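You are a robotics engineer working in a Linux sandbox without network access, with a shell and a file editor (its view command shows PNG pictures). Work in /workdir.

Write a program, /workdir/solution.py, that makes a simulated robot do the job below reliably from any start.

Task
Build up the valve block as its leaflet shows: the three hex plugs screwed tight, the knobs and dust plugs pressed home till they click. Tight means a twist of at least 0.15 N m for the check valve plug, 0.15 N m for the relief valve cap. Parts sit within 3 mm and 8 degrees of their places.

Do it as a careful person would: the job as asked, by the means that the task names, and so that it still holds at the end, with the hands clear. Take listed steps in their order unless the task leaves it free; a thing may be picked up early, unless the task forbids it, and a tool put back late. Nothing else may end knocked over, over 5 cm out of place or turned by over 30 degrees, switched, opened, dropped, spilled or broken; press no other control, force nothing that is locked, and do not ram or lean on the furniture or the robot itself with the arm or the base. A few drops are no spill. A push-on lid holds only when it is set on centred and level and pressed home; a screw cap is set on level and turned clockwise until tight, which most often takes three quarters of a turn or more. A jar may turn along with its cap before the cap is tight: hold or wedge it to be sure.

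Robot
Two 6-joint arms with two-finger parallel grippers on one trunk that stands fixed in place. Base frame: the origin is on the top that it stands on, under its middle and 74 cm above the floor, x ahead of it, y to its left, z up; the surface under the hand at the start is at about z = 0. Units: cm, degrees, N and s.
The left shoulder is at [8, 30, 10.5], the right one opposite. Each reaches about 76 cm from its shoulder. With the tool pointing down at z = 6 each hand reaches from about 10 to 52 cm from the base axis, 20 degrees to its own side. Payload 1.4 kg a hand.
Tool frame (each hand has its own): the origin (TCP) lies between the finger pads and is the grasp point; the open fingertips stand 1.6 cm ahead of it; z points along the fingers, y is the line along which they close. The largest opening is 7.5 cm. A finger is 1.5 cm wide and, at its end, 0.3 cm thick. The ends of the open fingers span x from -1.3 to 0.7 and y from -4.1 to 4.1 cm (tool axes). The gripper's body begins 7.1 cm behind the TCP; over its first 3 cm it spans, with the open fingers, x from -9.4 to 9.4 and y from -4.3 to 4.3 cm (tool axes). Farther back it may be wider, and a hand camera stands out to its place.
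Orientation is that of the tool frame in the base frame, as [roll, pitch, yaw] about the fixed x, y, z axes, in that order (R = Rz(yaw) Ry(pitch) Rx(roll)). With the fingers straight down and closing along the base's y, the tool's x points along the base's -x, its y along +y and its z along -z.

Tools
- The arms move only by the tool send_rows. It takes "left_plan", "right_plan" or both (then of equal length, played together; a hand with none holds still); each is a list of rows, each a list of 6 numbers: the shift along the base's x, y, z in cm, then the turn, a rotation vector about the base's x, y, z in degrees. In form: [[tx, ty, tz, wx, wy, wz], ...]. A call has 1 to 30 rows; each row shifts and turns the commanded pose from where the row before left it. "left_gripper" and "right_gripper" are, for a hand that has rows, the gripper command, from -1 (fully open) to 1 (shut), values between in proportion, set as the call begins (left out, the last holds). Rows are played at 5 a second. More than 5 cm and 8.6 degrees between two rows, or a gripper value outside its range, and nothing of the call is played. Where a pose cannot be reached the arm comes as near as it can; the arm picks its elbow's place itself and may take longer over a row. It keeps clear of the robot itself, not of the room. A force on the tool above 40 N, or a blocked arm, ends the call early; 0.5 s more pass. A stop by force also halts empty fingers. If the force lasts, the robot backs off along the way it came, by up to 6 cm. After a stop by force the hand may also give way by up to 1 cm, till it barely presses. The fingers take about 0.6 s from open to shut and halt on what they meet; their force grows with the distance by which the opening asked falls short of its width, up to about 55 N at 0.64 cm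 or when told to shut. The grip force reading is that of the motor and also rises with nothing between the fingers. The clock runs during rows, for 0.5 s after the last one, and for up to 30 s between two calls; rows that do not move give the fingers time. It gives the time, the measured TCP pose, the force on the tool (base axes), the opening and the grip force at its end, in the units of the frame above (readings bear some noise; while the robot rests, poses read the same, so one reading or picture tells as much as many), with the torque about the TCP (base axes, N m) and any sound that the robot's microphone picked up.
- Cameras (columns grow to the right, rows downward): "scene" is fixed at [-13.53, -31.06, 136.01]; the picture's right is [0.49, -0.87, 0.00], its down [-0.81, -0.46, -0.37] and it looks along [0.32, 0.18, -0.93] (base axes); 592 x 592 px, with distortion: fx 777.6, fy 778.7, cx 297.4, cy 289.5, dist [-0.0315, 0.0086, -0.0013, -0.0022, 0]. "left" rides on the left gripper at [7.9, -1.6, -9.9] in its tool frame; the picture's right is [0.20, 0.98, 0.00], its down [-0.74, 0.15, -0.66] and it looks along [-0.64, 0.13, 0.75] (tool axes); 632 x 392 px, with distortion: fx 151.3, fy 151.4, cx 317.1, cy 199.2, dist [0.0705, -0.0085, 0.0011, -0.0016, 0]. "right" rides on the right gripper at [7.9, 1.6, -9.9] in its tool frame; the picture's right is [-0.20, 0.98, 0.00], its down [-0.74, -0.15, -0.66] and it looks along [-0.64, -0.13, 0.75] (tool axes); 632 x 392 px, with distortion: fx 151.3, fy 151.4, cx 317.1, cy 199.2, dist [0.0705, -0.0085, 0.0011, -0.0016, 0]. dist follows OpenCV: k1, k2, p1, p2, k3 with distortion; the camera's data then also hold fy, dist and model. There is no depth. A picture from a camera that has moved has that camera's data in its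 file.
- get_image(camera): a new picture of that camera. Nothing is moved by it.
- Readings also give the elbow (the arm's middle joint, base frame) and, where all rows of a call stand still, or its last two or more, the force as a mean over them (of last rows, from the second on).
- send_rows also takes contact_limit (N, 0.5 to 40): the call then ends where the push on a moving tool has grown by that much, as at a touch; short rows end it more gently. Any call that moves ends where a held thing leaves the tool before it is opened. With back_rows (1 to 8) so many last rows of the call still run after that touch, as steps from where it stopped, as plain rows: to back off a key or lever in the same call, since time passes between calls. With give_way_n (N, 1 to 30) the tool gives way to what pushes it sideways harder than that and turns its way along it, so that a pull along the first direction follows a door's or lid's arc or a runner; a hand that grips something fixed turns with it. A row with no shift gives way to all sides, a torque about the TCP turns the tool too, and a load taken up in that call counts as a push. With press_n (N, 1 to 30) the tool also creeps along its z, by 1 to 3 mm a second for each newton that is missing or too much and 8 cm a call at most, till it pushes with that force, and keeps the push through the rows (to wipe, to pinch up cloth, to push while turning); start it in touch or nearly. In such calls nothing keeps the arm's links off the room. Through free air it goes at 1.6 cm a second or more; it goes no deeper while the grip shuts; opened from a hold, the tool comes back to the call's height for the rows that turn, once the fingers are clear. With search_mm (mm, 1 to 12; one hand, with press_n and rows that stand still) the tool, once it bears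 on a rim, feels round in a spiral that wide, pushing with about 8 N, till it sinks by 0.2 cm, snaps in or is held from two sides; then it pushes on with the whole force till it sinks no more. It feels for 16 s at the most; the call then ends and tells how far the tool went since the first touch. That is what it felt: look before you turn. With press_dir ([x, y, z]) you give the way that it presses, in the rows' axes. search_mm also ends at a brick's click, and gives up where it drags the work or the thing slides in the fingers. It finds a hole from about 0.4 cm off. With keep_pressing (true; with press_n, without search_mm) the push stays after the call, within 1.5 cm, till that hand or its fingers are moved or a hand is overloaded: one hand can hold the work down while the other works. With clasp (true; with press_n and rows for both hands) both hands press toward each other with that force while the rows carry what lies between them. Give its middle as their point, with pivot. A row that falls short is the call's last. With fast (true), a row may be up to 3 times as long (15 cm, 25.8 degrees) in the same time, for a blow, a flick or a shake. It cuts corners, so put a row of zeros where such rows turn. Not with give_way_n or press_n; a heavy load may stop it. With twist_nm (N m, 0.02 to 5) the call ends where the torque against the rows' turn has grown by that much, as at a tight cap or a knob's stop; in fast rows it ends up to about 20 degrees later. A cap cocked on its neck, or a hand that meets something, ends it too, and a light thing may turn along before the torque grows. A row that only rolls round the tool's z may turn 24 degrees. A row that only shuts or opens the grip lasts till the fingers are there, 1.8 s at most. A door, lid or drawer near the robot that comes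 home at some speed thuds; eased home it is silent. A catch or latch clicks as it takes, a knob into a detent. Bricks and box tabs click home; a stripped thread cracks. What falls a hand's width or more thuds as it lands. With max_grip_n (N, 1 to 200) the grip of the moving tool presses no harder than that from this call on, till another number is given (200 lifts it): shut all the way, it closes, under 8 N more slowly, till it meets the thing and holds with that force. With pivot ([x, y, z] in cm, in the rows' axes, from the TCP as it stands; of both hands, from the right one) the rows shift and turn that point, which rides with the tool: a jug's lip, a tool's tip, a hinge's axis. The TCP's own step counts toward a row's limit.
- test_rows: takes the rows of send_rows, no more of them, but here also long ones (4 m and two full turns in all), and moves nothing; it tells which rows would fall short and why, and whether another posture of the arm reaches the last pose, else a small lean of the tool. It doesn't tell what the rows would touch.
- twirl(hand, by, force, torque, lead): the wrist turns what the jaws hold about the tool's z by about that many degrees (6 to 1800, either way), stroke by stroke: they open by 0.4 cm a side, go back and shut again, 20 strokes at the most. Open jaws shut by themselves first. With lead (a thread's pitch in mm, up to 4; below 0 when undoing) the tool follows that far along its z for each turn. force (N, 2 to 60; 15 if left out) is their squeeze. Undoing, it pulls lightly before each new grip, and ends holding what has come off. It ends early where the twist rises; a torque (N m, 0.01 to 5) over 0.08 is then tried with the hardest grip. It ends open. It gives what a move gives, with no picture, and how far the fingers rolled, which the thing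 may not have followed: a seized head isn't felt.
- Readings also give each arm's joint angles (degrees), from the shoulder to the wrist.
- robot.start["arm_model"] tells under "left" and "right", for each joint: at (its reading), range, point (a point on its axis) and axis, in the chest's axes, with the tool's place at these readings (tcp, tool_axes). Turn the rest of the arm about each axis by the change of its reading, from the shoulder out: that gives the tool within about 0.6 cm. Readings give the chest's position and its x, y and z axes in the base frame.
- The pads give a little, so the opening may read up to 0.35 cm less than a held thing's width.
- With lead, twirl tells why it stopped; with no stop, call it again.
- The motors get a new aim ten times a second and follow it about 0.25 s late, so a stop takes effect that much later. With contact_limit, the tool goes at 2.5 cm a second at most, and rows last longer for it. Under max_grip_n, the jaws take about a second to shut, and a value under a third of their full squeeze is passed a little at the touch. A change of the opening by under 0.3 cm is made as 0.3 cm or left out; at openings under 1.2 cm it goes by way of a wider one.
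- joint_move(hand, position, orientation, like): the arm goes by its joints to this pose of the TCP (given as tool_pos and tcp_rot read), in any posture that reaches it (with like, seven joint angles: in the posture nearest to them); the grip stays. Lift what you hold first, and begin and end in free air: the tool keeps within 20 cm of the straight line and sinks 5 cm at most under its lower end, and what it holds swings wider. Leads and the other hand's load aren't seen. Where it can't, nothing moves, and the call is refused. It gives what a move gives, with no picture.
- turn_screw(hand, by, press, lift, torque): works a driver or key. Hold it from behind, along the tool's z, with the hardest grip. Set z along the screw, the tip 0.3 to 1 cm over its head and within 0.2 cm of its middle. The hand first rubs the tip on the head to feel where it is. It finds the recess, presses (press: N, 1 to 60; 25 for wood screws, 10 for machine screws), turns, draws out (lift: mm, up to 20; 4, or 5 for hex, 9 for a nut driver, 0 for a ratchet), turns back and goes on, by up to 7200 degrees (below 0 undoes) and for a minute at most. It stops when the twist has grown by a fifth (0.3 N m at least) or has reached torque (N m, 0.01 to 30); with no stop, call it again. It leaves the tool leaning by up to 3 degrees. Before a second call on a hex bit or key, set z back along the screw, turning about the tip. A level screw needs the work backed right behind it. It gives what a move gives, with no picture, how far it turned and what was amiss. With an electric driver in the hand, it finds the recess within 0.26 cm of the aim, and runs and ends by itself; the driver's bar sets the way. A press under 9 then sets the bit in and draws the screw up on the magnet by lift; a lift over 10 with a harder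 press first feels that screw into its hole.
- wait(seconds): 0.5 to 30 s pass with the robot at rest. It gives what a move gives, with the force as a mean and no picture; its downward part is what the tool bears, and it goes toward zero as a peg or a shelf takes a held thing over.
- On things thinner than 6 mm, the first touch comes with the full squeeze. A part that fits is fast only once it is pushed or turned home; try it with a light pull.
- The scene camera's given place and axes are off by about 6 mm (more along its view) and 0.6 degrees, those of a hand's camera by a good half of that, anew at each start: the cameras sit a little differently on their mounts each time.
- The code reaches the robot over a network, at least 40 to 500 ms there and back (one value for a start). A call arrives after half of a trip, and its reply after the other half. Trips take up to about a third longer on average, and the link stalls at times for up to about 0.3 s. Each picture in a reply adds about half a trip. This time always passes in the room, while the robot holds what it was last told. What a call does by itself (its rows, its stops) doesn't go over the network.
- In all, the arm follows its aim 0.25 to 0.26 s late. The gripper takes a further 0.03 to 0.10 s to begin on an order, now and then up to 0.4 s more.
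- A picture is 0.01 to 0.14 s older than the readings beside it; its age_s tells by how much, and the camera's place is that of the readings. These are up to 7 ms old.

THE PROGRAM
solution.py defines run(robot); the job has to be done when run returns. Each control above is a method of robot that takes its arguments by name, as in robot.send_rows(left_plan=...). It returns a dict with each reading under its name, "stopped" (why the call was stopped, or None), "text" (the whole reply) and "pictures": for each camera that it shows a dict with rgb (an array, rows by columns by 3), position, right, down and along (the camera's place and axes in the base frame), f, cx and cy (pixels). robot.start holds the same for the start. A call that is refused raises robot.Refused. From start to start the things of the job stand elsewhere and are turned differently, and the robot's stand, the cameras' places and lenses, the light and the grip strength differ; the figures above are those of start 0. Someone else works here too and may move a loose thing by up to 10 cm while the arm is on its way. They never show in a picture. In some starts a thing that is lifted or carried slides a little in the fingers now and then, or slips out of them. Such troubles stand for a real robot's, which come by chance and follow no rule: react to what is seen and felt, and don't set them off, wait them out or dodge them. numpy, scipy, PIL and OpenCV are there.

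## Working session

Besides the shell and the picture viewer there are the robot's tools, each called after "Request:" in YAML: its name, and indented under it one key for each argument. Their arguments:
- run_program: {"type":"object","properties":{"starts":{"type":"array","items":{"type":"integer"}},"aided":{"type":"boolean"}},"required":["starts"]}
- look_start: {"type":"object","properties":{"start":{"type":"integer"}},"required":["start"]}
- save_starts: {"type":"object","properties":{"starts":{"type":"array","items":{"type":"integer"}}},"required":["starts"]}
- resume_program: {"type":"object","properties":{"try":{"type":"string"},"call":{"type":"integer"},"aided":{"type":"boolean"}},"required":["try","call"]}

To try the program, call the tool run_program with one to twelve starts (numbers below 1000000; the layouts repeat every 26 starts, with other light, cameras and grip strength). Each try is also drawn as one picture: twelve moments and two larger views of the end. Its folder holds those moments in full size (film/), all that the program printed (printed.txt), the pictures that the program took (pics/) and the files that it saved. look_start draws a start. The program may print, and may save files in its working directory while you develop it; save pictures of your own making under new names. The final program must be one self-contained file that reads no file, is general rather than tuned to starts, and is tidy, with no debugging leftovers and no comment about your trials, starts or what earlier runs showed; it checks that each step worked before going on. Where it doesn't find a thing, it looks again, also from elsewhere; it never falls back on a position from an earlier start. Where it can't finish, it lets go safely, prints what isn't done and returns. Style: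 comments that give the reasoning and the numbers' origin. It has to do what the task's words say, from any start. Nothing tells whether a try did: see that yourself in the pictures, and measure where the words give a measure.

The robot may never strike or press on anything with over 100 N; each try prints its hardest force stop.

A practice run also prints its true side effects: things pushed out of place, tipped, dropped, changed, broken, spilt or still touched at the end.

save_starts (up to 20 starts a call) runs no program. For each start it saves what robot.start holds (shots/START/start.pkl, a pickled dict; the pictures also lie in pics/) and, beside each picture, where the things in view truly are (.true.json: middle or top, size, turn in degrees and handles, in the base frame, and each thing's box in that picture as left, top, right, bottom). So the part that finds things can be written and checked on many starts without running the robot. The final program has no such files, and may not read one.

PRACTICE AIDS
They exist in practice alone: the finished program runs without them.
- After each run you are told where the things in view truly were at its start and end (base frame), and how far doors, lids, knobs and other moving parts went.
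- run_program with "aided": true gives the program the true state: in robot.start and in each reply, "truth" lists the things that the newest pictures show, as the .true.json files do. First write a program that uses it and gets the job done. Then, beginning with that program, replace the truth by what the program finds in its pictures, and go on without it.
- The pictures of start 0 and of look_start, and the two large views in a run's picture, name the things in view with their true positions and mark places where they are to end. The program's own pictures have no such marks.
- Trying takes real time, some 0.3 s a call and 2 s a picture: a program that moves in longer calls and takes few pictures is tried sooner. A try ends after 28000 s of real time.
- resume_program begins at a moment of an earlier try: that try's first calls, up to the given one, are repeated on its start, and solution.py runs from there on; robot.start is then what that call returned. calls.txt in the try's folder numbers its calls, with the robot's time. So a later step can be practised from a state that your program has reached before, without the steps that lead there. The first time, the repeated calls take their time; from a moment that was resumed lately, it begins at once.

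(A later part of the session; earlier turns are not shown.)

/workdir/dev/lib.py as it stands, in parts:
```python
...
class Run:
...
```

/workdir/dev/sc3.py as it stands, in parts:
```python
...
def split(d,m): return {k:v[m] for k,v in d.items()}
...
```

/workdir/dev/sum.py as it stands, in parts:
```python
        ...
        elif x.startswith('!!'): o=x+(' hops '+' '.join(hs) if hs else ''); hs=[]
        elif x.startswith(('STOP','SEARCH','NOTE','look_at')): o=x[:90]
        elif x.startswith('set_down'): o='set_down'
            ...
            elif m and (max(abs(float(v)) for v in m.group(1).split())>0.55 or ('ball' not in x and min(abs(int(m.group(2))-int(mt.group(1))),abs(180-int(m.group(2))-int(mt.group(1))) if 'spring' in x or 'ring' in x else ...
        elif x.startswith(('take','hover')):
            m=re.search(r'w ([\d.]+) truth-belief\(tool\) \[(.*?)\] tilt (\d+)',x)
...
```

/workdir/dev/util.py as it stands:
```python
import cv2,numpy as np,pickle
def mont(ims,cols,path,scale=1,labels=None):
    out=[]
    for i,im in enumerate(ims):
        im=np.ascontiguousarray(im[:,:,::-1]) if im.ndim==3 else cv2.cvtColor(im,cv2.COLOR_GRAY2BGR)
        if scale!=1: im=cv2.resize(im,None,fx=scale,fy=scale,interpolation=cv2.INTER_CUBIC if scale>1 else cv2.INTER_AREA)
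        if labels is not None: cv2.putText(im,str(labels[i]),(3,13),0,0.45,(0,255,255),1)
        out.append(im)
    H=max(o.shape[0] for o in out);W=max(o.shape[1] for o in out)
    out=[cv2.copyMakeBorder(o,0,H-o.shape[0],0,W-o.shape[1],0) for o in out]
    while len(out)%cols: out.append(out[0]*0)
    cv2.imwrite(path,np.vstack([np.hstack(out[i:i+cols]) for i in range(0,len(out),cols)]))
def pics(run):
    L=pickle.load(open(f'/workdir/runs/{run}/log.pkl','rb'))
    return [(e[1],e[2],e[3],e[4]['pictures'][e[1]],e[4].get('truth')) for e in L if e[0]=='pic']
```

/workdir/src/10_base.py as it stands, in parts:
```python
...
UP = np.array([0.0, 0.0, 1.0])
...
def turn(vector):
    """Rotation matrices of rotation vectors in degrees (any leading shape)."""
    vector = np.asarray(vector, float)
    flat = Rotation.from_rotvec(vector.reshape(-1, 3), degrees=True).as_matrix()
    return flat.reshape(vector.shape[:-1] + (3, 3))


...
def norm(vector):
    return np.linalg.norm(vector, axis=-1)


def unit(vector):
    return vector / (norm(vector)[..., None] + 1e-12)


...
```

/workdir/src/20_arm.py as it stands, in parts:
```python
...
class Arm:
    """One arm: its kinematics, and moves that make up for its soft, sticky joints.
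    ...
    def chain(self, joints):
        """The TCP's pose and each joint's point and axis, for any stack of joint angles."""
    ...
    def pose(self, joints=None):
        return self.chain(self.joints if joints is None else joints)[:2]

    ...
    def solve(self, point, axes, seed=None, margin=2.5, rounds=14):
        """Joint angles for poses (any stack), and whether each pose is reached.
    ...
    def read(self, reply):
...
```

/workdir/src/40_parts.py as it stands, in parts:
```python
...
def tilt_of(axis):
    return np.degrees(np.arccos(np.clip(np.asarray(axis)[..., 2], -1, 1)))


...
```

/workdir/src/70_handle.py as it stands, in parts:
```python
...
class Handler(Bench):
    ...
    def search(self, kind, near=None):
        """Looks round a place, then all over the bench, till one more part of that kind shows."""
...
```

```bash
cd /workdir && sed -i "s/('STOP','SEARCH','NOTE','look_at')/('STOP','SEARCH','NOTE')/; s/elif x.startswith(('take','hover')):/elif x.startswith('hover'):/" dev/sum.py && cat dev/n.sh && W=230 dev/n.sh 31 131 266 286 && W=230 dev/n.sh 31 138 268 286 && W=230 dev/n.sh 31 134 272 300 && W=230 dev/n.sh 31 143 248 275
```

```text
#!/bin/bash
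# n.sh run start from to  : notes between calls
awk -v a=$3 -v b=$4 '{c=substr($1,2)+0} c>=a&&c<=b' /workdir/runs/$(printf %03d $1)_start$2/notes.txt | grep -v SNAP | sed -E 's/ +/ /g; s/(plan_grip).*-> /\1 /; s/(take) grip\([^)]*\)/\1/; s/(recheck) <[^>]*>/\1/; s/ [0-9]+s\]/]/' | cut -c1-${W:-190}
[266 p67] height -1.53 [23.47 -1.52 4.97] [0.7, 0.0, 0.7] 
[266 p67] lower right [check spring -6.6] -> None | 
[269 p68] fit [check spring -6.6] -> None | pic68 truth [ 0.29 -0.1 0. ] tilt 4
[269 p68] FIT [relief valve o-ring +0.0] cpu 41
[271 p69] recheck pic69 -> <relief valve o-ring [ 33. -25.87 2.88] t0 g4.7 m0.68> | truth-belief [ 0.2 -0.23 0.02] tilt 0
[277 p69] touch grip(right tilt 25 op 1.8 direct True left 25 q [-11. 14. 113. 53. 65. -1.]) -> -0.18489222722314058 | 
[279 p70] look <relief valve o-ring [ 32.94 -25.97 2.88] t0 g3.7 m0.58> shift [ 0.05 -0.05 0. ] truth-belief [ 0.26 -0.13 0.02] tilt 0
[283 p70] STOP right stopped in row 4 (right hand): the held thing left the tool; the commanded pose is now the measured one []
[283 p70] !! take Dropped the relief valve o-ring has left the fingers
[283 p70] RECOVER
[285 p70] SEARCH relief valve o-ring [ 33.07 -25.97 4.98]
[270 p64] fit [check spring -6.6] -> None | pic64 truth [-0.02 0.07 0. ] tilt 2
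[270 p64] FIT [relief valve o-ring +0.0] cpu 33
[272 p65] recheck pic65 -> <relief valve o-ring [ 34.16 -41.67 2.88] t0 g4.5 m0.67> | truth-belief [-0.06 -0.13 0.02] tilt 0
[276 p65] touch grip(right tilt 25 op 1.8 direct True left 25 q [-43. 8. 120. 45. 66. 19.]) -> -0.05106121201919023 | 
[278 p66] look <relief valve o-ring [ 34.13 -41.6 2.88] t0 g4.4 m0.68> shift [0. 0.05 0. ] truth-belief [ 0.07 -0.2 0.02] tilt 0
[283 p66] STOP right stopped in row 4 (right hand): the held thing left the tool; the commanded pose is now the measured one []
[283 p66] !! take Dropped the relief valve o-ring has left the fingers
[283 p66] RECOVER
[285 p66] SEARCH relief valve o-ring [ 34.04 -41.55 4.96]
[272 p68] recheck pic68 -> <check valve o-ring [22.57 2.44 2.88] t0 g4.0 m0.67> | truth-belief [-0.27 -0.24 0.02] tilt 0
[275 p68] touch grip(right tilt 25 op 1.8 direct True left 25 q [48. 30. 89. 62. 65. -2.]) -> -0.2900936120849307 | 
[277 p69] look <check valve o-ring [22.58 2.25 2.88] t0 g2.9 m0.60> shift [0.05 0. 0. ] truth-belief [-0.28 -0.05 0.02] tilt 0
[285 p69] !! take Trouble the fingers shut to 0.0 cm, which is no check valve o-ring
[285 p69] RECOVER
[287 p69] FIT [check valve o-ring +6.6] cpu 35
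[289 p70] recheck pic70 -> <check valve o-ring [22.78 2.52 2.88] t0 g2.6 m0.44> | truth-belief [-0.58 -0.22 0.02] tilt 0
[296 p70] touch grip(right tilt 25 op 1.8 direct True left 25 q [ 77. 28. 92. 58. 115. -4.]) -> -0.37788529561530837 | 
[298 p71] look <check valve o-ring [22.56 2.37 2.88] t0 g1.9 m0.41> shift [0.05 0.05 0. ] truth-belief [-0.36 -0.07 0.02] tilt 0
[253 p64] touch grip(left tilt 25 op 1.8 direct True left 25 q [ 69. 4. 124. 52. 115. -1.]) -> -0.16824062415865915 | 
[255 p65] look <check valve o-ring [20.78 11.63 2.88] t0 g2.7 m0.54> shift [-0.05 -0.05 0. ] truth-belief [ 0.02 -0.13 0.02] tilt 0
[261 p65] !! take Trouble the fingers shut to 0.0 cm, which is no check valve o-ring
[261 p65] RECOVER
[263 p65] FIT [check valve o-ring +6.6] cpu 33
[265 p66] recheck pic66 -> <check valve o-ring [20.72 11.43 2.88] t0 g4.2 m0.69> | truth-belief [0.28 0.07 0.02] tilt 0
[272 p66] touch grip(left tilt 25 op 1.8 direct True left 25 q [ 28. 6. 122. 53. 65. -2.]) -> -0.0959461907253798 | 
[274 p67] look <check valve o-ring [20.74 11.48 2.88] t0 g3.2 m0.61> shift [0.05 0. 0. ] truth-belief [0.26 0.02 0.02] tilt 0
```

```bash
cd /workdir/dev && cat calls.py zoom.py | head -50; python calls.py 31 131 276 284; python calls.py 31 138 276 284
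```

```text
from lib import *
import sys
def calls(rn,a,b):
    r=Run(rn)
    for i in range(a-1,b):
        n,k,q=r.log[i]
        if n!='send_rows': print(i+1,n); continue
        h='left' if 'left_plan' in k else 'right'; rows=np.array(k[h+'_plan'])
        print(i+1,h[0],len(rows),'sum',rows.sum(0).round(1),{x.replace(h+'_',''):round(y,2) for x,y in k.items() if 'plan' not in x},'pos',np.array(q[h+'_tool_pos']),'rot',np.round(q[h+'_tcp_rot']),'F',np.round(q[h+'_wrist_force']),'w',q[h+'_width'],(q['stopped'] or '')[:20],q.get('heard') or '')
if __name__=='__main__': calls((int(sys.argv[1]),int(sys.argv[2])),int(sys.argv[3]),int(sys.argv[4]))
from lib import *
import sys
def zoom(rn,ns,cols=6,k=2.0,box=(115,235,265,375)):
    r=Run(rn); mont([cv2.resize(r.rgb(n)[box[0]:box[1],box[2]:box[3]],None,fx=k,fy=k,interpolation=cv2.INTER_CUBIC) for n in ns if n<=len(r.files)],cols,'../v/a.png',1,ns)
if __name__=='__main__': zoom((int(sys.argv[1]),int(sys.argv[2])),eval(sys.argv[3]))
276 r 6 sum [ 0.4 -1.5  4.9 -0.4 -2.9  0.1] {} pos [ 29.7  -27.52   6.97] rot [155.  -3. 167.] F [-0.  1. -2.] w 2.62  
277 r 2 sum [ 3.2 -0.  -0.9  0.4  2.3 -0.3] {'gripper': 0.52} pos [ 32.76 -27.89   6.7 ] rot [155.  -4. 167.] F [-2.  0. -0.] w 1.8  
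278 r 4 sum [-0.7 -0.  -1.8  0.1  0.2  1.1] {'gripper': 0.52} pos [ 32.74 -27.89   5.61] rot [155.  -4. 167.] F [ 1. -1.  1.] w 1.8  
279 get_image
280 r 4 sum [ 0.1 -0.3 -0.7 -0.  -0.1 -0.3] {} pos [ 32.91 -28.01   5.07] rot [155.  -3. 167.] F [-1. -1.  2.] w 1.8  
281 r 5 sum [ 0.   0.1 -0.5  0.   0.4 -1.2] {} pos [ 33.02 -27.98   4.47] rot [155.  -3. 167.] F [ 0. -0.  1.] w 1.8  
282 r 7 sum [0. 0. 0. 0. 0. 0.] {'max_grip_n': 14, 'gripper': 1.0} pos [ 33.02 -27.93   4.47] rot [155.  -3. 167.] F [ 0. -0.  4.] w 0.44  
283 r 7 sum [ 0.6 -0.2  3.9 -0.6 -3.4  1.1] {} pos [ 33.1  -27.93   6.61] rot [155.  -3. 167.] F [-1.  0. -2.] w 0.0 stopped in row 4 (ri 
284 r 4 sum [0. 0. 0. 0. 0. 0.] {'max_grip_n': 200, 'gripper': 0.2} pos [ 33.08 -27.94   6.6 ] rot [155.  -3. 167.] F [ 1. -0.  0.] w 2.99  
276 r 4 sum [-0.   0.  -0.5  0.   0.   0. ] {} pos [ 32.27 -43.47   4.04] rot [154.   1. 117.] F [-1. -2.  8.] w 2.6  
277 r 5 sum [ 0.7 -0.4  4.4 -1.5 -2.9  1. ] {'gripper': 0.52} pos [ 32.62 -43.53   6.22] rot [154.   2. 118.] F [-0. -1. -2.] w 1.79  
278 get_image
279 r 5 sum [-0.8  0.5 -2.9  0.8  3.3 -0.4] {} pos [ 32.11 -43.19   4.82] rot [154.   1. 118.] F [-1. -1.  0.] w 1.79  
280 r 4 sum [ 0.4 -0.7  0.7 -1.4 -1.5 -0.4] {} pos [ 32.17 -43.39   4.84] rot [154.   1. 118.] F [-1.  1.  1.] w 1.79  
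281 r 4 sum [ 0.   1.  -0.9  2.6  0.5  0.2] {} pos [ 32.35 -43.31   4.51] rot [154.   1. 118.] F [-0. -0.  1.] w 1.79  
282 r 7 sum [0. 0. 0. 0. 0. 0.] {'max_grip_n': 14, 'gripper': 1.0} pos [ 32.35 -43.21   4.49] rot [154.   1. 118.] F [-2. -1.  2.] w 0.46  
283 r 7 sum [-0.1 -1.   3.7 -2.5 -1.3  0. ] {} pos [ 32.22 -43.38   6.64] rot [154.   1. 118.] F [ 0. -0. -1.] w 0.0 stopped in row 4 (ri 
284 r 4 sum [0. 0. 0. 0. 0. 0.] {'max_grip_n': 200, 'gripper': 0.2} pos [ 32.19 -43.3    6.62] rot [154.   1. 118.] F [-0. -0.  0.] w 2.99  
```

```bash
cd /workdir/dev && cat > rt.py <<'E'
from lib import *
import sys,re,glob
n=int(sys.argv[1])
for d in sorted(glob.glob(f'/workdir/runs/{n:03d}_start*')):
    s=int(d.split('start')[1]); r=Run((n,s)); L=open(d+'/notes.txt').read().split('\n')
    for i,l in enumerate(L):
        if ' look <' in l and 'o-ring' in l and 'touch' in L[i-1]:
            c=int(l[1:].split()[0]); te=float(L[i-1].split('->')[1].split('|')[0])
            cen=np.array(re.search(r'ring \[(.*?)\]',l).group(1).split(),float); tb=np.array(re.search(r'belief \[(.*?)\]',l).group(1).split(),float)
            j=next(j for j in range(c,c+15) if r.log[j][1].get('max_grip_n')==14)
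            k,q=r.log[j][1:]; h='left' if 'left_plan' in k else 'right'; q0=r.log[j-1][2]; q2=r.log[j+1][2]
            A=Rotation.from_euler('xyz',q[h+'_tcp_rot'],degrees=True).as_matrix(); y=unit(A[:,1]*[1,1,0])*-np.sign(A[2,1])
            v=[v for v in r.vd if v['call']==c][0] if hasattr(r,'vd') and isinstance(r.vd,list) else None
            print(s,c,l.split('<')[1][:3],h[0],'touch %.2f'%te,'tb out %.2f side %.2f'%((tb+[0.1,0,0])@y,(tb+[0.1,0,0])@np.cross(UP,y)),'Fz',q0[h+'_wrist_force'][2],q[h+'_wrist_force'][2],'rise %.2f'%(q[h+'_tool_pos'][2]-q0[h+'_tool_pos'][2]),'dout %.2f'%((np.array(q[h+'_tool_pos'])-q0[h+'_tool_pos'])@y),'w',q[h+'_width'],q2[h+'_width'],'tilt %.0f'%tilt_of(-A[:,2]),'m',l.split(' m')[1][:4], 'FAIL' if '!!' in L[i+1] or '!!' in L[i+2] else '')
E
python rt.py 31
```

```text
130 222 rel r touch -0.05 tb out -0.17 side -0.23 Fz 1.0 3.6 rise -0.02 dout -0.03 w 0.46 0.46 tilt 24 m 0.61 
130 257 che l touch -0.03 tb out -0.03 side -0.22 Fz 0.6 3.5 rise 0.04 dout -0.09 w 0.48 0.48 tilt 26 m 0.54 
130 282 che r touch -0.17 tb out 0.17 side -0.39 Fz 0.4 3.8 rise 0.05 dout -0.07 w 0.51 0.51 tilt 24 m 0.59 
131 279 rel r touch -0.18 tb out 0.03 side 0.38 Fz 1.3 3.9 rise 0.00 dout -0.05 w 0.44 0.0 tilt 25 m 0.58 FAIL
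133 258 rel r touch -0.14 tb out 0.02 side -0.20 Fz 0.5 2.3 rise -0.01 dout -0.10 w 0.47 0.47 tilt 24 m 0.59 
133 303 che l touch -0.40 tb out 0.11 side 0.67 Fz 1.3 2.8 rise -0.06 dout -0.11 w 0.51 0.51 tilt 24 m 0.58 
133 342 che r touch -0.27 tb out 0.27 side -0.23 Fz 0.8 3.7 rise 0.03 dout -0.21 w 0.51 0.51 tilt 23 m 0.56 
134 245 rel r touch -0.28 tb out 0.02 side 0.13 Fz 0.8 1.3 rise 0.14 dout -0.11 w 0.48 0.48 tilt 27 m 0.65 
134 277 che r touch -0.29 tb out -0.10 side -0.16 Fz 1.3 5.0 rise 0.14 dout -0.07 w 0.0 1.8 tilt 27 m 0.60 FAIL
134 298 che r touch -0.38 tb out 0.24 side 0.12 Fz 1.5 2.7 rise 0.19 dout -0.24 w 0.49 0.49 tilt 25 m 0.41 
134 338 che r touch -0.39 tb out 0.04 side -0.27 Fz 0.4 0.3 rise 0.18 dout -0.18 w 0.48 0.48 tilt 25 m 0.57 
138 278 rel r touch -0.05 tb out -0.06 side 0.26 Fz 0.7 2.2 rise -0.02 dout -0.05 w 0.46 0.0 tilt 26 m 0.68 FAIL
143 221 rel r touch -0.03 tb out 0.19 side 0.21 Fz 2.1 2.4 rise -0.07 dout -0.06 w 0.47 0.47 tilt 26 m 0.61 
143 255 che l touch -0.17 tb out -0.07 side 0.16 Fz 2.0 6.3 rise 0.06 dout -0.01 w 0.0 1.79 tilt 25 m 0.54 FAIL
143 274 che l touch -0.10 tb out 0.19 side -0.31 Fz 0.1 2.3 rise 0.01 dout -0.22 w 0.51 0.51 tilt 26 m 0.61 
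143 298 che r touch -0.12 tb out -0.13 side -0.04 Fz 1.3 1.4 rise -0.04 dout -0.04 w 0.47 0.47 tilt 26 m 0.61 
145 289 rel r touch -0.11 tb out -0.04 side 0.20 Fz 0.7 6.0 rise 0.17 dout -0.16 w 0.0 1.78 tilt 24 m 0.63 FAIL
145 304 rel r touch -0.12 tb out -0.02 side 0.11 Fz 0.6 2.7 rise -0.02 dout -0.01 w 0.39 0.39 tilt 26 m 0.33 
145 341 che l touch -0.04 tb out -0.12 side -0.15 Fz 1.7 3.7 rise -0.01 dout -0.05 w 0.49 0.49 tilt 26 m 0.61 
145 368 che r touch -0.26 tb out 0.01 side -0.13 Fz 1.6 3.8 rise 0.01 dout -0.14 w 0.47 0.47 tilt 27 m 0.55 
149 241 rel r touch -0.09 tb out -0.15 side -0.19 Fz 1.7 3.9 rise 0.06 dout -0.16 w 0.45 0.45 tilt 24 m 0.61 
149 278 che l touch -0.35 tb out 0.42 side 0.44 Fz 1.1 4.3 rise 0.02 dout -0.19 w 0.49 0.49 tilt 22 m 0.62 
149 305 che r touch -0.27 tb out 0.19 side -0.36 Fz 0.9 4.1 rise 0.00 dout -0.02 w 0.49 0.53 tilt 25 m 0.56 
152 247 rel r touch -0.07 tb out -0.14 side -0.02 Fz 2.3 0.9 rise 0.08 dout -0.06 w 0.0 1.8 tilt 27 m 0.69 FAIL
152 264 rel r touch -0.01 tb out 0.17 side -0.08 Fz 0.9 2.4 rise 0.02 dout -0.04 w 0.46 0.46 tilt 25 m 0.60 
152 298 che l touch -0.19 tb out 0.04 side -0.23 Fz 1.0 2.1 rise 0.09 dout -0.17 w 0.49 0.49 tilt 28 m 0.63 
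152 325 che r touch -0.08 tb out 0.17 side -0.07 Fz 1.3 3.0 rise -0.09 dout -0.03 w 0.49 0.49 tilt 24 m 0.60 
```

```bash
cd /workdir && W=200 dev/n.sh 31 134 110 124; W=200 dev/n.sh 31 134 820 893;  W=200 dev/n.sh 31 143 708 724; grep -n "spool +3.3" -A12 runs/031_start145/notes.txt | sed -E 's/ +/ /g' | cut -c1-200 | head -16; cd dev; python calls.py 31 134 116 121;  python calls.py 31 134 825 830; python calls.py 31 143 716 721
```

```text
[111 p38] height -0.63 [ 23.73 -23.35 5.87] [0.9, 0.5, 0.7] 
[111 p38] lower right [steel ball +6.6] -> None | 
[114 p39] fit [steel ball +6.6] -> None | pic39 truth [-0.19 -0.11 0. ] tilt 1
[114 p39] FIT [steel ball -6.6] cpu 26
[116 p40] recheck pic40 -> <steel ball [ 46.9 -62.13 0.95] t0 g1.0 m0.42> | truth-belief [-0. 0.23 0.05] tilt 0
[121 p40] !! touch Trouble the fingers did not find the bench
[121 p40] RECOVER
[123 p40] FIT [steel ball -6.6] cpu 28
[821 p114] fit [return spring -3.3] -> None | pic114 truth [-0.24 0.02 0. ] tilt 0
[821 p114] FIT [valve spool +3.3] cpu 48
[823 p115] recheck pic115 -> <valve spool [40.12 -4.15 4.45] t0 g1.5 m0.25> | truth-belief [-0.22 0.15 0.05] tilt 0
[830 p115] !! touch Trouble the fingers did not find the bench
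[830 p115] RECOVER
[832 p115] FIT [valve spool +3.3] cpu 49
[835 p116] recheck pic116 -> <valve spool [40.12 -4.26 4.45] t0 g1.2 m0.21> | truth-belief [-0.22 0.26 0.05] tilt 0
[841 p116] !! touch Trouble the fingers did not find the bench
[841 p116] RECOVER
[843 p116] FIT [valve spool +3.3] cpu 50
[845 p117] recheck pic117 -> <valve spool [40.19 -4.03 4.45] t0 g1.9 m0.30> | truth-belief [-0.29 0.03 0.05] tilt 0
[851 p117] touch grip(right tilt 12 op 2.9 direct True left 0 q [37. 34. 73. 62. 89. -3.]) -> -0.04566738152333172 | 
[853 p118] look <valve spool [40.21 -4.05 4.45] t0 g1.5 m0.23> shift [0.05 0. 0. ] truth-belief [-0.31 0.05 0.05] tilt 0
[863 p119] in_hand right pic119 -> <valve spool [0.4 0. 2.61] t168 g0.4 m0.08> | shift [ 0.02 0. -0. ]
[863 p119] take <valve spool [40.21 -4.05 4.45] t0 g1.9 m0.30> pic117 -> None | pic119 w 1.51 truth-belief(tool) [0.2 0.19 0.05] tilt 1
[866 p120] hover right [valve spool +3.3] -> | pic120 w 1.51 truth-belief(tool) [ 0.16 -0.06 0.1 ] tilt 1 again [ 0.18 0. -0.03] m0.03 local [-0. -0.01 0. ]
[873 p120] height -1.06 [ 28.9 -26.81 5.44] [0.6, 0.4, 1.3] 
[874 p120] lower right [valve spool +3.3] -> None | 
[877 p121] fit [valve spool +3.3] -> None | pic121 truth [-0.17 -0.08 0. ] tilt 0
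[877 p121] FIT [valve spool -3.3] cpu 51
[879 p122] recheck pic122 -> <valve spool [ 39.8 -56.07 4.45] t0 g1.5 m0.25> | truth-belief [ 0.1 -0.23 0.05] tilt 0
[886 p122] touch grip(right tilt 0 op 2.9 direct True left 0 q [-32. 40. 63. 77. 90. -72.]) -> -0.10426357253655216 | 
[888 p123] look <valve spool [ 40.08 -56.84 4.45] t0 g0.2 m0.04> shift [ 0.32 -0.75 0. ] truth-belief [-0.08 0.24 0.05] tilt 4
[888 p123] !! take Trouble the valve spool is no longer there
[888 p123] RECOVER
[890 p123] FIT [valve spool -3.3] cpu 53
[893 p124] recheck pic124 -> None | truth-belief [ 0.14 -0.2 0.05] tilt 0
[893 p124] !! plan_grip Trouble there is no way to take the valve spool
[893 p124] RECOVER
[712 p110] touch grip(right tilt 12 op 2.9 direct True left 0 q [49. 52. 41. 75. 90. -1.]) -> -0.334013403606813 | 
[714 p111] look <valve spool [39.3 7.38 4.45] t0 g1.5 m0.23> shift [0.37 0.32 0. ] truth-belief [-0.7 -0.68 0.05] tilt 0
[721 p111] !! take Trouble something keeps the fingers from the valve spool
[721 p111] RECOVER
[723 p111] FIT [valve spool +3.3] cpu 48
223:[820 p117 1513s] FIT [valve spool +3.3] cpu 56
224:[820 p117 1513s] SNAP 820 [valve spool +3.3]
225-[823 p118 1520s] recheck <valve spool [39.69 16.37 4.45] t0 g1.2 m0.23> pic118 -> <valve spool [39.53 16.01 4.45] t0 g1.8 m0.29> | truth-belief [ 0.27 -0.01 0.05] tilt 0
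226-[828 p118 1528s] !! touch Trouble the fingers did not find the bench
227-[828 p118 1528s] RECOVER
228:[830 p118 1532s] FIT [valve spool +3.3] cpu 57
229:[830 p118 1532s] SNAP 830 [valve spool +3.3]
230-[832 p119 1535s] recheck <valve spool [39.53 16.01 4.45] t0 g1.8 m0.29> pic119 -> None | truth-belief [ 0.27 -0.01 0.05] tilt 0
231-[832 p119 1535s] SEARCH valve spool [39.53 16.01 4.45]
232-[834 p120 1538s] search valve spool [39.53 16.01 4.45] -> None | 
233-[836 p121 1541s] recheck <valve spool [44.12 16.11 0.78] t90 g1.0 m0.26> pic121 -> <valve spool [43.78 15.19 0.78] t90 g0.9 m0.30> | truth-belief [-3.98 0.81 3.72] tilt 0
234-[841 p121 1548s] touch grip(left tilt 12 op 6.1 direct False left 58 q [22. 27. 94. 47. 92. 12.]) -> 0.25319177252227 | 
235-[843 p122 1549s] look <valve spool [44.8 15.68 0.78] t90 g-0.6 m-0.21> shift [0.8 0.53 0. ] truth-belief [-5. 0.32 3.72] tilt 0
236-[843 p122 1549s] !! take Trouble the valve spool is no longer there
237-[843 p122 1549s] RECOVER
238:[845 p122 1552s] FIT [valve spool +3.3] cpu 59
116 get_image
117 r 4 sum [-0.   0.5 -2.7  1.8 -0.   0.8] {'gripper': -0.07} pos [ 46.88 -61.98   2.96] rot [178.  24. 138.] F [-0. -0.  1.] w 4.05  
118 r 3 sum [ 0.4  0.2  0.1 -0.7 -0.4 -0.6] {} pos [ 47.05 -61.88   2.58] rot [178.  25. 138.] F [ 1.  0. -0.] w 4.05  
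119 r 4 sum [-0.   0.  -0.5  0.   0.   0. ] {} pos [ 47.08 -61.89   2.18] rot [178.  25. 138.] F [0. 1. 1.] w 4.05  
120 r 4 sum [-0.   0.  -0.5  0.   0.   0. ] {} pos [ 47.24 -61.96   2.13] rot [178.  25. 138.] F [ 1. -0.  2.] w 4.05  
121 r 4 sum [-0.  -0.  -0.5 -0.2  0.2  0.6] {} pos [ 47.22 -61.94   1.69] rot [178.  25. 138.] F [ 0. -0.  6.] w 4.05  
825 r 8 sum [-3.1 -3.4 -2.9  0.1 -0.2  1.7] {'gripper': 0.02} pos [37.63 -8.91  6.74] rot [-179.   -2.  139.] F [ 4.  1. -0.] w 3.65  
826 r 6 sum [ 0.   0.  -2.8 -0.2  0.5 -0. ] {'gripper': 0.02} pos [37.95 -8.59  5.11] rot [180.  -1. 139.] F [2. 1. 0.] w 3.65  
827 r 3 sum [ 0.8 -0.6  0.  -1.1 -0.6  0.2] {} pos [38.11 -8.79  5.09] rot [180.  -1. 138.] F [-2. -1. -0.] w 3.65  
828 r 4 sum [-0.3  0.4 -0.5  0.  -0.   0.7] {} pos [38.21 -8.58  4.74] rot [179.  -1. 139.] F [-1. -0.  1.] w 3.65  
829 r 4 sum [ 0.1  0.1 -0.5 -0.   0.  -1. ] {} pos [38.47 -8.43  4.47] rot [179.  -1. 139.] F [-1. -1.  1.] w 3.65  
830 r 5 sum [ 0.1  0.  -0.2  0.2 -0.5  0. ] {} pos [38.42 -8.41  4.02] rot [179.  -1. 139.] F [1. 0. 2.] w 3.65  
716 r 5 sum [-0.4  2.   3.8  5.4 -3.   0.3] {} pos [38.51  8.6   8.66] rot [ 179.   17. -136.] F [3. 4. 1.] w 2.81  
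717 r 4 sum [-0.1 -1.  -3.2 -3.9  2.8  0.7] {} pos [38.22  7.98  7.26] rot [ 179.   15. -136.] F [-2. -1.  0.] w 2.81  
718 r 4 sum [-0.1 -0.1  2.7  1.6 -1.4  0.1] {} pos [38.29  8.12  8.83] rot [ 179.   16. -135.] F [2. 2. 0.] w 2.81  
719 r 5 sum [-0.2 -0.1 -3.  -2.1  2.2 -1.2] {} pos [37.78  7.68  7.07] rot [ 179.   14. -136.] F [-3. -2.  0.] w 2.81  
720 r 4 sum [ 0.7  0.7  2.7  3.3 -3.1  1.1] {} pos [38.18  8.11  7.72] rot [ 179.   16. -135.] F [-1. -2. -1.] w 2.81  
721 r 4 sum [-0.1 -0.1 -1.2 -1.1  1.1 -0.5] {} pos [38.31  8.23  7.28] rot [ 179.   16. -135.] F [3. 3. 1.] w 2.81  
```

```bash
cd /workdir/dev && cat > mv.py <<'E'
from lib import *
import sys
r=Run((int(sys.argv[1]),int(sys.argv[2]))); a,b=int(sys.argv[3]),int(sys.argv[4])
np.set_printoptions(precision=2,suppress=True,linewidth=220)
for h,c,q0,path,q1,leads,rest in r.extra['moves']:
    if a<=c<=b: print(c,h[0],'r',rest,'want',path[-1]-q0,'err',q1-path[-1],'up',leads[0,:4],'dn',leads[1,:4])
E
python mv.py 31 143 704 721; python mv.py 31 134 822 830
```

```text
705 r r 4 want [ 33.41  52.91 -74.87   9.02  -0.     2.95] err [ 0.04 -2.18  3.39 -1.63  0.    0.16] up [1.24 1.19 1.81 1.38] dn [-0.17 -1.53 -1.3  -0.22]
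707 r r 1 want [ -0.17   6.42 -11.39   5.35  -0.03  -0.31] err [-0.57  0.29  2.64 -0.79 -0.31  0.25] up [1.24 1.19 1.81 1.38] dn [-0.17 -1.53 -1.3  -0.22]
708 r r 1 want [ -0.24 -16.53  32.71 -18.32   0.14  -1.05] err [-0.45  0.35  1.16  0.38 -0.13  0.17] up [1.24 1.19 1.81 1.38] dn [-0.17 -1.53 -1.3  -0.22]
709 r r 2 want [ 0.45 -0.17  4.22 -5.94  0.13 -0.17] err [-0.1  -0.14  0.97  1.48  0.    0.01] up [1.24 1.19 1.81 1.38] dn [-0.17 -1.53 -1.3  -0.22]
710 r r 2 want [ 0.    0.13  0.93 -1.05  0.    0.  ] err [-0.   -0.45  0.06  0.08 -0.   -0.01] up [1.24 1.19 1.81 1.38] dn [-0.17 -1.53 -1.3  -0.22]
711 r r 2 want [-0.   -0.36 -6.23  6.58 -0.   -0.  ] err [-0.05  0.02 -0.16  0.35 -0.02 -0.11] up [1.24 1.19 1.81 1.38] dn [-0.17 -1.53 -1.3  -0.22]
712 r r 1 want [  0.97  16.86 -36.29  17.24   0.19   0.91] err [ 0.1   0.29 -1.42 -2.53 -0.19  0.33] up [1.24 1.19 1.81 1.38] dn [-0.17 -1.53 -1.3  -0.22]
713 r r 3 want [-0.06 -3.79  9.87 -2.42  0.2  -0.28] err [ 0.05  0.64 -0.6   1.15 -0.14  0.16] up [1.24 0.97 1.92 1.38] dn [-0.17 -1.75 -1.18 -0.34]
715 r r 3 want [-0.14  0.08  2.54 -4.05  0.09 -0.25] err [-0.52  0.3   1.26  0.33  0.03 -0.09] up [1.24 0.75 1.04 1.38] dn [ 0.19 -1.75 -1.18 -0.57]
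716 r r 3 want [ 0.52 -0.3  -1.26 -0.33 -0.03  0.09] err [ 0.   -0.13 -1.64  0.04  0.03  0.28] up [1.24 0.75 1.13 1.38] dn [ 0.19 -1.66 -0.03 -0.61]
717 r r 3 want [-0.    0.13  1.64 -0.04 -0.03 -0.28] err [ 0.    0.12  0.79 -0.34  0.03  0.16] up [1.24 0.67 0.58 1.38] dn [ 0.19 -1.66 -0.58 -0.37]
718 r r 3 want [-0.   -0.12 -0.79  0.34 -0.03 -0.16] err [ 0.   -0.24 -1.96  1.4   0.03 -0.18] up [1.24 0.67 1.95 0.41] dn [ 0.19 -1.49  0.79 -0.41]
719 r r 3 want [-0.    0.24  1.97 -1.4  -0.03  0.18] err [0.   0.14 1.1  0.63 0.03 0.38] up [1.24 0.57 1.18 0.41] dn [ 0.19 -1.49  0.02 -0.85]
720 r r 3 want [-0.   -0.14 -1.11 -0.62 -0.03 -0.38] err [ 0.   -0.07  0.23  0.01  0.03  0.1 ] up [1.24 0.57 1.18 0.41] dn [ 0.19 -1.45 -0.14 -0.86]
721 r r 3 want [ 0.   -0.   -0.   -0.18 -0.   -0.  ] err [-0.    0.16  0.61 -0.79  0.    0.  ] up [1.24 0.57 1.18 0.51] dn [ 0.19 -1.45 -0.14 -0.3 ]
822 r r 4 want [ 41.25  38.95 -50.78  12.26  -0.11  61.43] err [-0.71  2.65 -2.56  1.73  1.23 -0.63] up [ 0.38 -1.23  0.7   1.94] dn [-1.06 -2.25 -1.65  0.89]
824 r r 1 want [-0.06 -4.57  5.77 -3.03 -1.23  9.86] err [-0.69  2.43 -4.31  2.82  0.47 -0.69] up [ 0.38 -1.23  0.7   1.94] dn [-1.06 -2.25 -1.65  0.89]
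825 r r 1 want [ -2.84 -13.45  27.91 -15.39  -0.47  -2.84] err [-0.14  1.16 -1.76  1.59  0.47 -0.42] up [ 0.38 -1.23  0.7   1.94] dn [-1.06 -2.25 -1.65  0.89]
826 r r 2 want [ 0.14 -0.2   6.06 -6.86 -0.47  0.42] err [-0.14  0.21 -2.47  1.75  0.47 -0.05] up [ 0.38 -1.23  0.7   1.94] dn [-1.06 -2.25 -1.65  0.89]
827 r r 2 want [-0.    0.21  0.83 -1.04 -0.    0.  ] err [-0.17 -0.16 -0.83  1.01  0.   -0.01] up [ 0.38 -1.23  0.7   1.94] dn [-1.06 -2.25 -1.65  0.89]
828 r r 2 want [ 0.17  0.39  1.64 -2.05 -0.    0.01] err [-0.17  0.15 -1.64  1.44  0.   -0.2 ] up [ 0.38 -1.23  0.7   1.94] dn [-1.06 -2.25 -1.65  0.89]
829 r r 2 want [ 0.17  0.1   2.42 -2.47 -0.    0.2 ] err [-0.17  0.25 -2.42  1.61  0.   -0.19] up [ 0.38 -1.23  0.7   1.94] dn [-1.06 -2.25 -1.65  0.89]
830 r r 2 want [ 0.17  0.02  3.18 -2.64 -0.    0.19] err [-0.12  0.   -2.2   1.49  0.   -0.19] up [ 0.38 -1.23  0.7   1.94] dn [-1.06 -2.25 -1.65  0.89]
```

```bash
cd /workdir/dev && sed -n 1,40p lib.py | cut -c1-220; cat > tr.py <<'E'
from lib import *
import sys,types
np.set_printoptions(precision=2,suppress=True,linewidth=220)
def data(rn,h):
    r=Run(rn); rob=types.SimpleNamespace(start=r.start); a=Arm(rob,h)
    P,A=a.pose(a.raw); q=a.raw.copy(); seg=0; out=[]; sign=np.zeros(6); qc=q.copy()
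    for i,(n,k,rep) in enumerate(r.log):
        if n!='send_rows' or h+'_plan' not in k: continue
        rows=np.array(k[h+'_plan']); hist=[]
        for row in rows:
            P=P+row[:3]; A=turn(row[3:])@A
            if row.any(): hist.append((P,A))
        a.read(rep); q1=a.raw.copy()
        if rep['stopped'] or 'out of reach' in rep['text']:
            P,A=a.pose(q1); seg+=1; q=q1; qc=q1; sign[:]=0; continue
        if not hist: q=q1; continue
        c1=a.solve(P,A,q1,margin=-20)[0]
        c0=a.solve(*hist[-2],c1,margin=-20)[0] if len(hist)>1 else qc
        d=c1-c0; moved=(np.abs(q1-q)>0.15)&(np.sign(q1-q)==np.sign(d))&(np.abs(d)>0.03)
        if len(hist)>6: moved&=np.abs(d)>0.3
        rest=len(rows)-len(hist); F=norm(np.array(rep[h+'_wrist_force']))
        if rest>=2 and F<6.6 and rep[h+'_wrist_force'][2]<2.5: out.append((i+1,seg,q1,c1,np.sign(d)*moved))
        q=q1; qc=c1
    return a,out
def design(a,q):
    p,A,pts,sp=a.chain(q)
    J=np.concatenate([np.cross(sp,p-pts),sp*57.3],-1).T/57.3
    cols=[]
    for j,m in ((2,pts[2]),(3,pts[3]),(6,p+A@[-4.4,0,-10]),(6,p+A@[5,0,-10]),(6,p)):
        cols.append(np.degrees(np.cross(sp,m-pts)[:,2]*(np.arange(6)<j)/100/a.STIFFNESS))
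    return np.linalg.inv(J),np.array(cols).T
if __name__=='__main__':
  for s in map(int,sys.argv[2:]):
    for h in('left','right'):
        a,D=data((int(sys.argv[1]),s),h); ns=D[-1][1]+1; X=[];Y=[];Jn=[]
        for c,seg,q,qc,sg in D:
            Ji,G=design(a,qc); S=np.zeros((6,6*ns)); S[:,6*seg:6*seg+6]=Ji
            M=np.c_[np.diag(sg),G,S]
            for j in np.flatnonzero(sg): X.append(M[j]);Y.append((qc-q)[j]);Jn.append(j)
        X,Y,Jn=map(np.array,(X,Y,Jn)); w=np.linalg.solve(X.T@X+0.01*np.eye(X.shape[1]),X.T@Y); e=Y-X@w
        print(s,h,len(D),'segs',ns,'fric',w[:6],'grav',w[6:11],'d0',w[11:17],'rms',np.array([e[Jn==j].std() for j in range(6)]),'raw',np.array([(Y-X[:,:6]@Arm.PLAY)[Jn==j].std() for j in range(6)]))
E
export OMP_NUM_THREADS=1; python tr.py 31 134 143 133 149
```

```text
import glob,sys
_src=''.join(open(f).read()+'\n\n' for f in sorted(glob.glob('/workdir/src/*.py')))
open('/workdir/dev/_all.py','w').write(_src)
from _all import *
from util import mont,pics
import pickle
np.set_printoptions(linewidth=200,suppress=True,precision=2)
def start(s): return pickle.load(open(f'/workdir/shots/{s%26}/start.pkl','rb'))
def rpy(a): return Rotation.from_euler('xyz',a,degrees=True).as_matrix()
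import os
class Run:
    def __init__(s,name):
        if isinstance(name,tuple): name=f'{name[0]:03d}_start{name[1]}'
        s.name=name; s.dir=f'/workdir/runs/{name}'; s.__dict__.update(pickle.load(open(s.dir+'/log.pkl','rb')))
        s.files=[f for f in sorted(os.listdir(s.dir+'/pics'),key=lambda f:int(f.split('_')[0])) if f.endswith('.png') and not f.startswith('000_')]
        s.picrep=[e for e in s.log if e[0]=='get_image']; s.files=s.files[len(s.files)-len(s.picrep):]
        e=s.extra
        while 'from' in e:
            d=pickle.load(open(f"/workdir/runs/{e['from'][0]}/log.pkl",'rb')); s.start=d['start']; e=d['extra']
        s.arms={h:Arm(s,h) for h in('left','right')}
        for h,t in s.extra.get('tint',{}).items(): s.arms[h].tint=t
        if 'offsets' in s.extra:
            for h,a in s.arms.items(): a.offsets=s.extra['offsets'][h]; a.mount=s.extra['mount'][h]; a.shift=s.extra.get('shift',{}).get(h,np.zeros(3))
            s.block=Block(*s.extra['block'])
        s.vd={v['number']:v for v in s.views}
    def rgb(s,n): return np.ascontiguousarray(cv2.imread(s.dir+'/pics/'+s.files[n-1])[:,:,::-1])
    def view(s,n,final=True):
        p=dict(list(s.picrep[n-1][2]['pictures'].values())[0]); p['rgb']=s.rgb(n); v=View(p); v.number=n
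        if n in s.vd:
            d=s.vd[n]; v.arm=s.arms[d['hand']]; v.motors=d['motors']; v.opening=d['opening']; v.truth=d['truth']
            v.eye,v.axes=v.arm.camera(v.motors+v.arm.offsets) if final else (d['eye'],d['axes'])
        return v
def crop(v,p,half=2.6,size=110,up=UP):
    """virtual pinhole view centred on p, world-up upright"""
    z=unit(p-v.eye); x=unit(np.cross(z,up)); y=np.cross(z,x); g=np.linspace(-half,half,size)
    P=p+g[None,:,None]*x+g[:,None,None]*y; px=v.pixel(P).astype(np.float32)
    return cv2.remap(v.rgb,px[...,0],px[...,1],cv2.INTER_CUBIC)
def things(r):
    T=[]
    for d in r.views:
134 left 11 segs 1 fric [0.29 1.07 0.97 0.54 0.3  0.5 ] grav [-5.27  1.2   0.76 -0.01  0.49] d0 [-0.1   0.12 -0.37  0.59  0.45 -0.09] rms [0.12 0.29 0.29 0.27 0.05 0.11] raw [0.2  0.54 0.39 0.25 0.24 0.17]
134 right 531 segs 3 fric [0.36 0.77 0.93 0.63 0.62 0.75] grav [-0.71  0.79 -0.08  0.28  0.14] d0 [ 0.04  0.01 -0.1  -0.02 -0.07  0.03] rms [0.31 0.39 0.39 0.35 0.29 0.51] raw [0.31 0.45 0.5  0.37 0.27 0.76]
143 left 61 segs 4 fric [0.23 1.06 0.98 0.55 0.64 0.42] grav [-1.99  1.   -0.34 -0.17  0.54] d0 [ 0.09  0.03  0.06 -0.01 -0.09  0.12] rms [0.14 0.24 0.26 0.19 0.21 0.16] raw [0.27 0.35 1.25 0.9  0.28 0.45]
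143 right 518 segs 2 fric [0.23 0.79 0.78 0.64 0.58 0.74] grav [ 0.95  0.37 -0.53 -0.68  1.13] d0 [ 0.04  0.05  0.02  0.03  0.13 -0.1 ] rms [0.29 0.39 0.46 0.4  0.28 0.5 ] raw [0.37 0.45 0.5  0.41 0.29 0.55]
133 left 200 segs 1 fric [0.29 0.99 0.88 0.55 0.6  0.61] grav [-0.85  0.88 -0.47 -0.17  0.57] d0 [ 0.03 -0.05  0.02 -0.01 -0.07  0.05] rms [0.22 0.34 0.42 0.27 0.18 0.25] raw [0.27 0.37 0.42 0.31 0.22 0.25]
133 right 360 segs 1 fric [0.29 1.   0.89 0.52 0.61 0.9 ] grav [-0.12  0.16  0.43  0.14 -0.11] d0 [ 0.04  0.06 -0.06 -0.01 -0.05 -0.29] rms [0.23 0.35 0.38 0.31 0.17 0.48] raw [0.27 0.38 0.39 0.34 0.21 0.53]
149 left 256 segs 2 fric [0.33 0.97 0.89 0.56 0.63 0.65] grav [-1.38  0.73  0.15  0.58 -0.43] d0 [-0.06 -0.1  -0.08  0.05 -0.05 -0.17] rms [0.24 0.33 0.35 0.28 0.23 0.4 ] raw [0.28 0.34 0.42 0.41 0.27 0.59]
149 right 266 segs 2 fric [0.3  1.   0.84 0.74 0.63 0.68] grav [ 1.18 -0.63  1.25  0.05 -0.26] d0 [ 0.1  -0.08  0.16 -0.09 -0.31 -0.11] rms [0.19 0.37 0.41 0.29 0.2  0.37] raw [0.25 0.4  0.44 0.36 0.23 0.38]
```

```bash
cd /workdir/dev && cat > tr2.py <<'E'
from tr import *
for s in map(int,sys.argv[2:]):
    r=Run((int(sys.argv[1]),s))
    for i,(n,k,rep) in enumerate(r.log):
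        if n=='send_rows' and (rep['stopped'] or 'out of reach' in rep['text']) and s in (152,134): print(i+1,rep['stopped'],'|',[l for l in rep['text'].split('\n') if 'reach' in l])
    for h in('left','right'):
        a,D=data((int(sys.argv[1]),s),h); ns=D[-1][1]+1
        for g in range(ns):
            X=[];Y=[];cs=[]
            for c,seg,q,qc,sg in D:
                if seg!=g: continue
                Ji,G=design(a,qc); cs.append(c)
                for j in np.flatnonzero(sg): X.append(Ji[j]);Y.append((qc-q-sg*[0.3,0.95,0.9,0.6,0.62,0.65])[j])
            if len(cs)>15:
                X,Y=np.array(X),np.array(Y); w=np.linalg.solve(X.T@X+0.1*np.eye(6),X.T@Y); print(s,h,g,cs[0],len(cs),w,'rms %.2f -> %.2f'%(Y.std(),(Y-X@w).std()))
E
python tr2.py 31 134 143 152 145 130 | cut -c1-330
```

```text
475 stopped in row 7 (right hand): the torque grew by the amount asked; the commanded pose is now the measured one | []
590 stopped in row 7 (right hand): the torque grew by the amount asked; the commanded pose is now the measured one | []
134 right 0 17 261 [ 0.07  0.01  0.02 -0.02 -0.22  0.01] rms 0.37 -> 0.37
134 right 1 476 69 [ 0.02  0.12  0.01  0.42  0.11 -1.7 ] rms 0.88 -> 0.52
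134 right 2 591 201 [ 0.18 -0.08  0.11 -0.05 -0.27 -0.7 ] rms 0.55 -> 0.39
143 left 0 27 57 [ 0.11 -0.02  0.16 -0.17 -0.16  0.14] rms 0.29 -> 0.25
143 right 0 14 330 [ 0.11  0.08  0.05  0.07 -0.04 -0.11] rms 0.46 -> 0.42
143 right 1 628 188 [ 0.09  0.02  0.11  0.1  -0.26 -0.63] rms 0.51 -> 0.45
223 None | ["right hand out of reach, approached as far as the arm can: row 2 (row 2: the arm would meet the robot's body; short by 0.3 cm and 0.0 degrees)"]
152 left 0 29 131 [ 0.03 -0.04  0.07 -0.15 -0.02 -0.17] rms 0.39 -> 0.38
152 right 0 14 80 [ 0.03  0.09  0.06  0.04 -0.08  0.03] rms 0.36 -> 0.32
152 right 1 225 206 [ 0.2  -0.39  0.54 -0.31 -0.31 -0.21] rms 0.89 -> 0.50
145 left 0 29 117 [ 0.12 -0.03  0.15 -0.25 -0.12  0.06] rms 0.40 -> 0.38
145 left 1 640 39 [ 0.03 -0.06 -0.02  0.11 -0.22 -0.67] rms 0.46 -> 0.39
145 right 0 14 334 [ 0.13  0.15  0.03  0.09 -0.1  -0.03] rms 0.44 -> 0.38
130 left 0 29 156 [ 0.11 -0.04  0.06 -0.05 -0.26 -0.15] rms 0.32 -> 0.31
130 left 1 591 234 [-0.09 -0.12  0.2  -0.2  -0.08 -0.18] rms 0.38 -> 0.31
130 right 0 14 169 [ 0.05 -0.15  0.06  0.11 -0.12 -0.14] rms 0.40 -> 0.32
130 right 1 472 281 [-0.22  0.08  0.07  0.29  0.02 -1.  ] rms 0.76 -> 0.42
```

```bash
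cd /workdir/dev && sed -i "s/if rep\['stopped'\] or 'out of reach' in rep\['text'\]:/if 'out of reach' in rep['text'] and not rep['stopped'] and os.environ.get('NR'): seg+=1; q=q1; continue\n        if rep['stopped'] or 'out of reach' in rep['text']:/" tr.py && NR=1 python tr2.py 31 152 | tail -1; python - <<'E'
from lib import *
r=Run((31,141))
for i in (87,89,91,119,143):
    n,k,rep=r.log[i]; print(i+1,rep['stopped'],[l[60:330] for l in rep['text'].split('\n') if 'reach' in l])
E
python calls.py 31 141 86 93; W=220 ./n.sh 31 141 60 122
```

```text
152 right 1 225 206 [-0.08  0.05 -0.2   0.05 -0.08 -0.41] rms 0.56 -> 0.38
88 None ["ow 7 (row 7: the arm would meet the robot's body; short by 0.4 cm and 3.0 degrees)"]
90 None ["ow 12 (row 12: the arm would meet the robot's body; short by 2.3 cm and 6.0 degrees)"]
92 None ["ow 12 (row 12: the arm would meet the robot's body; short by 1.3 cm and 2.0 degrees)"]
120 None ["ow 1 (row 1: the arm would meet the robot's body; short by 1.5 cm and 8.0 degrees)"]
144 None ["ow 20 (row 20: the arm would meet the robot's body; short by 0.7 cm and 2.0 degrees)"]
86 test_rows
87 test_rows
88 r 16 sum [ -9.7   2.3  -1.  -25.   23.7 -60.3] {'gripper': 0.04} pos [11.98 16.42  5.93] rot [ 168.    6. -160.] F [-0. -5. -0.] w 3.58  
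89 r 6 sum [ 3.4 -1.3 -0.1  5.7 -8.5 17.1] {} pos [14.71 15.11  4.73] rot [ 168.   13. -145.] F [1. 5. 0.] w 3.58  
90 r 16 sum [ -6.8   2.2  -0.8 -18.8  20.6 -45.7] {'gripper': 0.04} pos [ 7.94 16.44  7.43] rot [176.  -3. 174.] F [-1. -4. -1.] w 3.58  
91 r 10 sum [-1.  -1.6  3.   6.9 -3.4 10.1] {} pos [ 6.82 14.88  9.38] rot [ 171.   -1. -178.] F [0. 4. 0.] w 3.58  
92 r 16 sum [  1.5   3.1  -5.4 -10.7   3.  -13.4] {'gripper': 0.04} pos [ 8.95 16.51  4.86] rot [-178.   -3.  168.] F [-0. -5. -1.] w 3.58  
93 r 17 sum [ 5.8 -5.1  3.3 -2.2  4.1 -4.2] {} pos [15.32 12.6   7.08] rot [-176.   -5.  163.] F [1. 5. 0.] w 3.58  
[61 p28] block [ 26.05 -10.09 6.5 ] able ['right', 'left'] cpu 20
[61 p28] <valve spool [39.76 16.17 4.45] t0 g1.3 m0.22>
[61 p28] <check valve o-ring [22.44 22.54 2.88] t0 g4.7 m0.69>
[61 p28] <valve spool [ 39.6 -36.38 4.45] t0 g1.6 m0.33>
[61 p28] <check valve o-ring [ 22.05 -42.66 2.88] t0 g3.8 m0.59>
[61 p28] <relief valve o-ring [ 33.7 -42.59 2.88] t0 g5.6 m0.69>
[61 p28] <relief valve cap [ 16.92 -36.56 1.6 ] t0 g8.7 m0.75>
[61 p28] <check valve plug [ 18.12 -19.7 1.35] t0 g7.3 m0.83>
[61 p28] <relief spring [13.94 -4.24 1.35] t0 g5.1 m0.76>
[61 p28] <red dust plug [ 39.46 -12.74 1.15] t0 g4.4 m0.76>
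[61 p28] <spool knob [17.64 19.35 1.25] t0 g4.2 m0.81>
[61 p28] <check valve plug [ 28.11 -36.65 3.15] t0 g5.6 m0.52>
[61 p28] <relief poppet [14.85 10.62 0.9 ] t0 g3.8 m0.73>
[61 p28] <return spring [ 16.71 -25.61 1.1 ] t0 g3.4 m0.81>
[61 p28] <blue dust plug [ 51.84 -40.21 1.15] t0 g3.7 m0.69>
[61 p28] <check spring [35.29 3.42 1. ] t0 g3.4 m0.70>
[61 p28] <check spring [ 32.11 -24.84 1. ] t0 g3.1 m0.66>
[61 p28] <spool knob [ 46.99 -37.8 1.25] t0 g2.5 m0.58>
[61 p28] <return spring [38.68 8.09 2.9 ] t0 g2.2 m0.50>
[61 p28] <steel ball [ 15.86 -47.46 0.95] t0 g1.3 m0.54>
[61 p28] <steel ball [27.77 18.67 2.75] t0 g1.0 m0.42>
[61 p28] FIT [relief poppet +0.0] cpu 20
[64 p29] recheck pic29 -> None | truth-belief [-6.55 6.58 -0. ] tilt 0
[67 p30] recheck pic30 -> <relief poppet [ 8.53 17.58 0.9 ] t0 g3.4 m0.70> | truth-belief [-0.23 -0.38 -0. ] tilt 0 DOUBT
[69 p31] look_at <relief poppet [ 8.53 17.58 0.9 ] t0 g3.4 m0.70> pic30 -> pic31 | 
[72 p32] look_at <relief poppet [ 8.53 17.58 0.9 ] t0 g3.4 m0.70> pic30 pic31 -> pic32 | 
[72 p32] recheck pic30 pic31 pic32 -> <relief poppet [ 8.57 17.58 0.9 ] t0 g3.1 m0.63> | truth-belief [-0.27 -0.38 -0. ] tilt 0
[88 p32] STOP right None ["right hand out of reach, approached as far as the arm can: row 7 (row 7: the arm would meet the robot's body; short by 0.4 cm and 3.0 degrees)"]
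[90 p32] STOP right None ["right hand out of reach, approached as far as the arm can: row 12 (row 12: the arm would meet the robot's body; short by 2.3 cm and 6.0 degrees)"]
[92 p32] STOP right None ["right hand out of reach, approached as far as the arm can: row 12 (row 12: the arm would meet the robot's body; short by 1.3 cm and 2.0 degrees)"]
[93 p32] !! travel Trouble the right arm did not get there
[93 p32] RECOVER
[95 p32] FIT [relief poppet +0.0] cpu 25
[119 p33] recheck pic33 -> <relief poppet [ 8.03 18.86 1.04] t46 g2.8 m0.63> | truth-belief [ 0.17 -1.56 -0.14] tilt 0
[120 p33] STOP right None ["right hand out of reach, approached as far as the arm can: row 1 (row 1: the arm would meet the robot's body; short by 1.5 cm and 8.0 degrees)"]
[121 p33] !! travel Trouble the right arm did not get there
[121 p33] RECOVER
```

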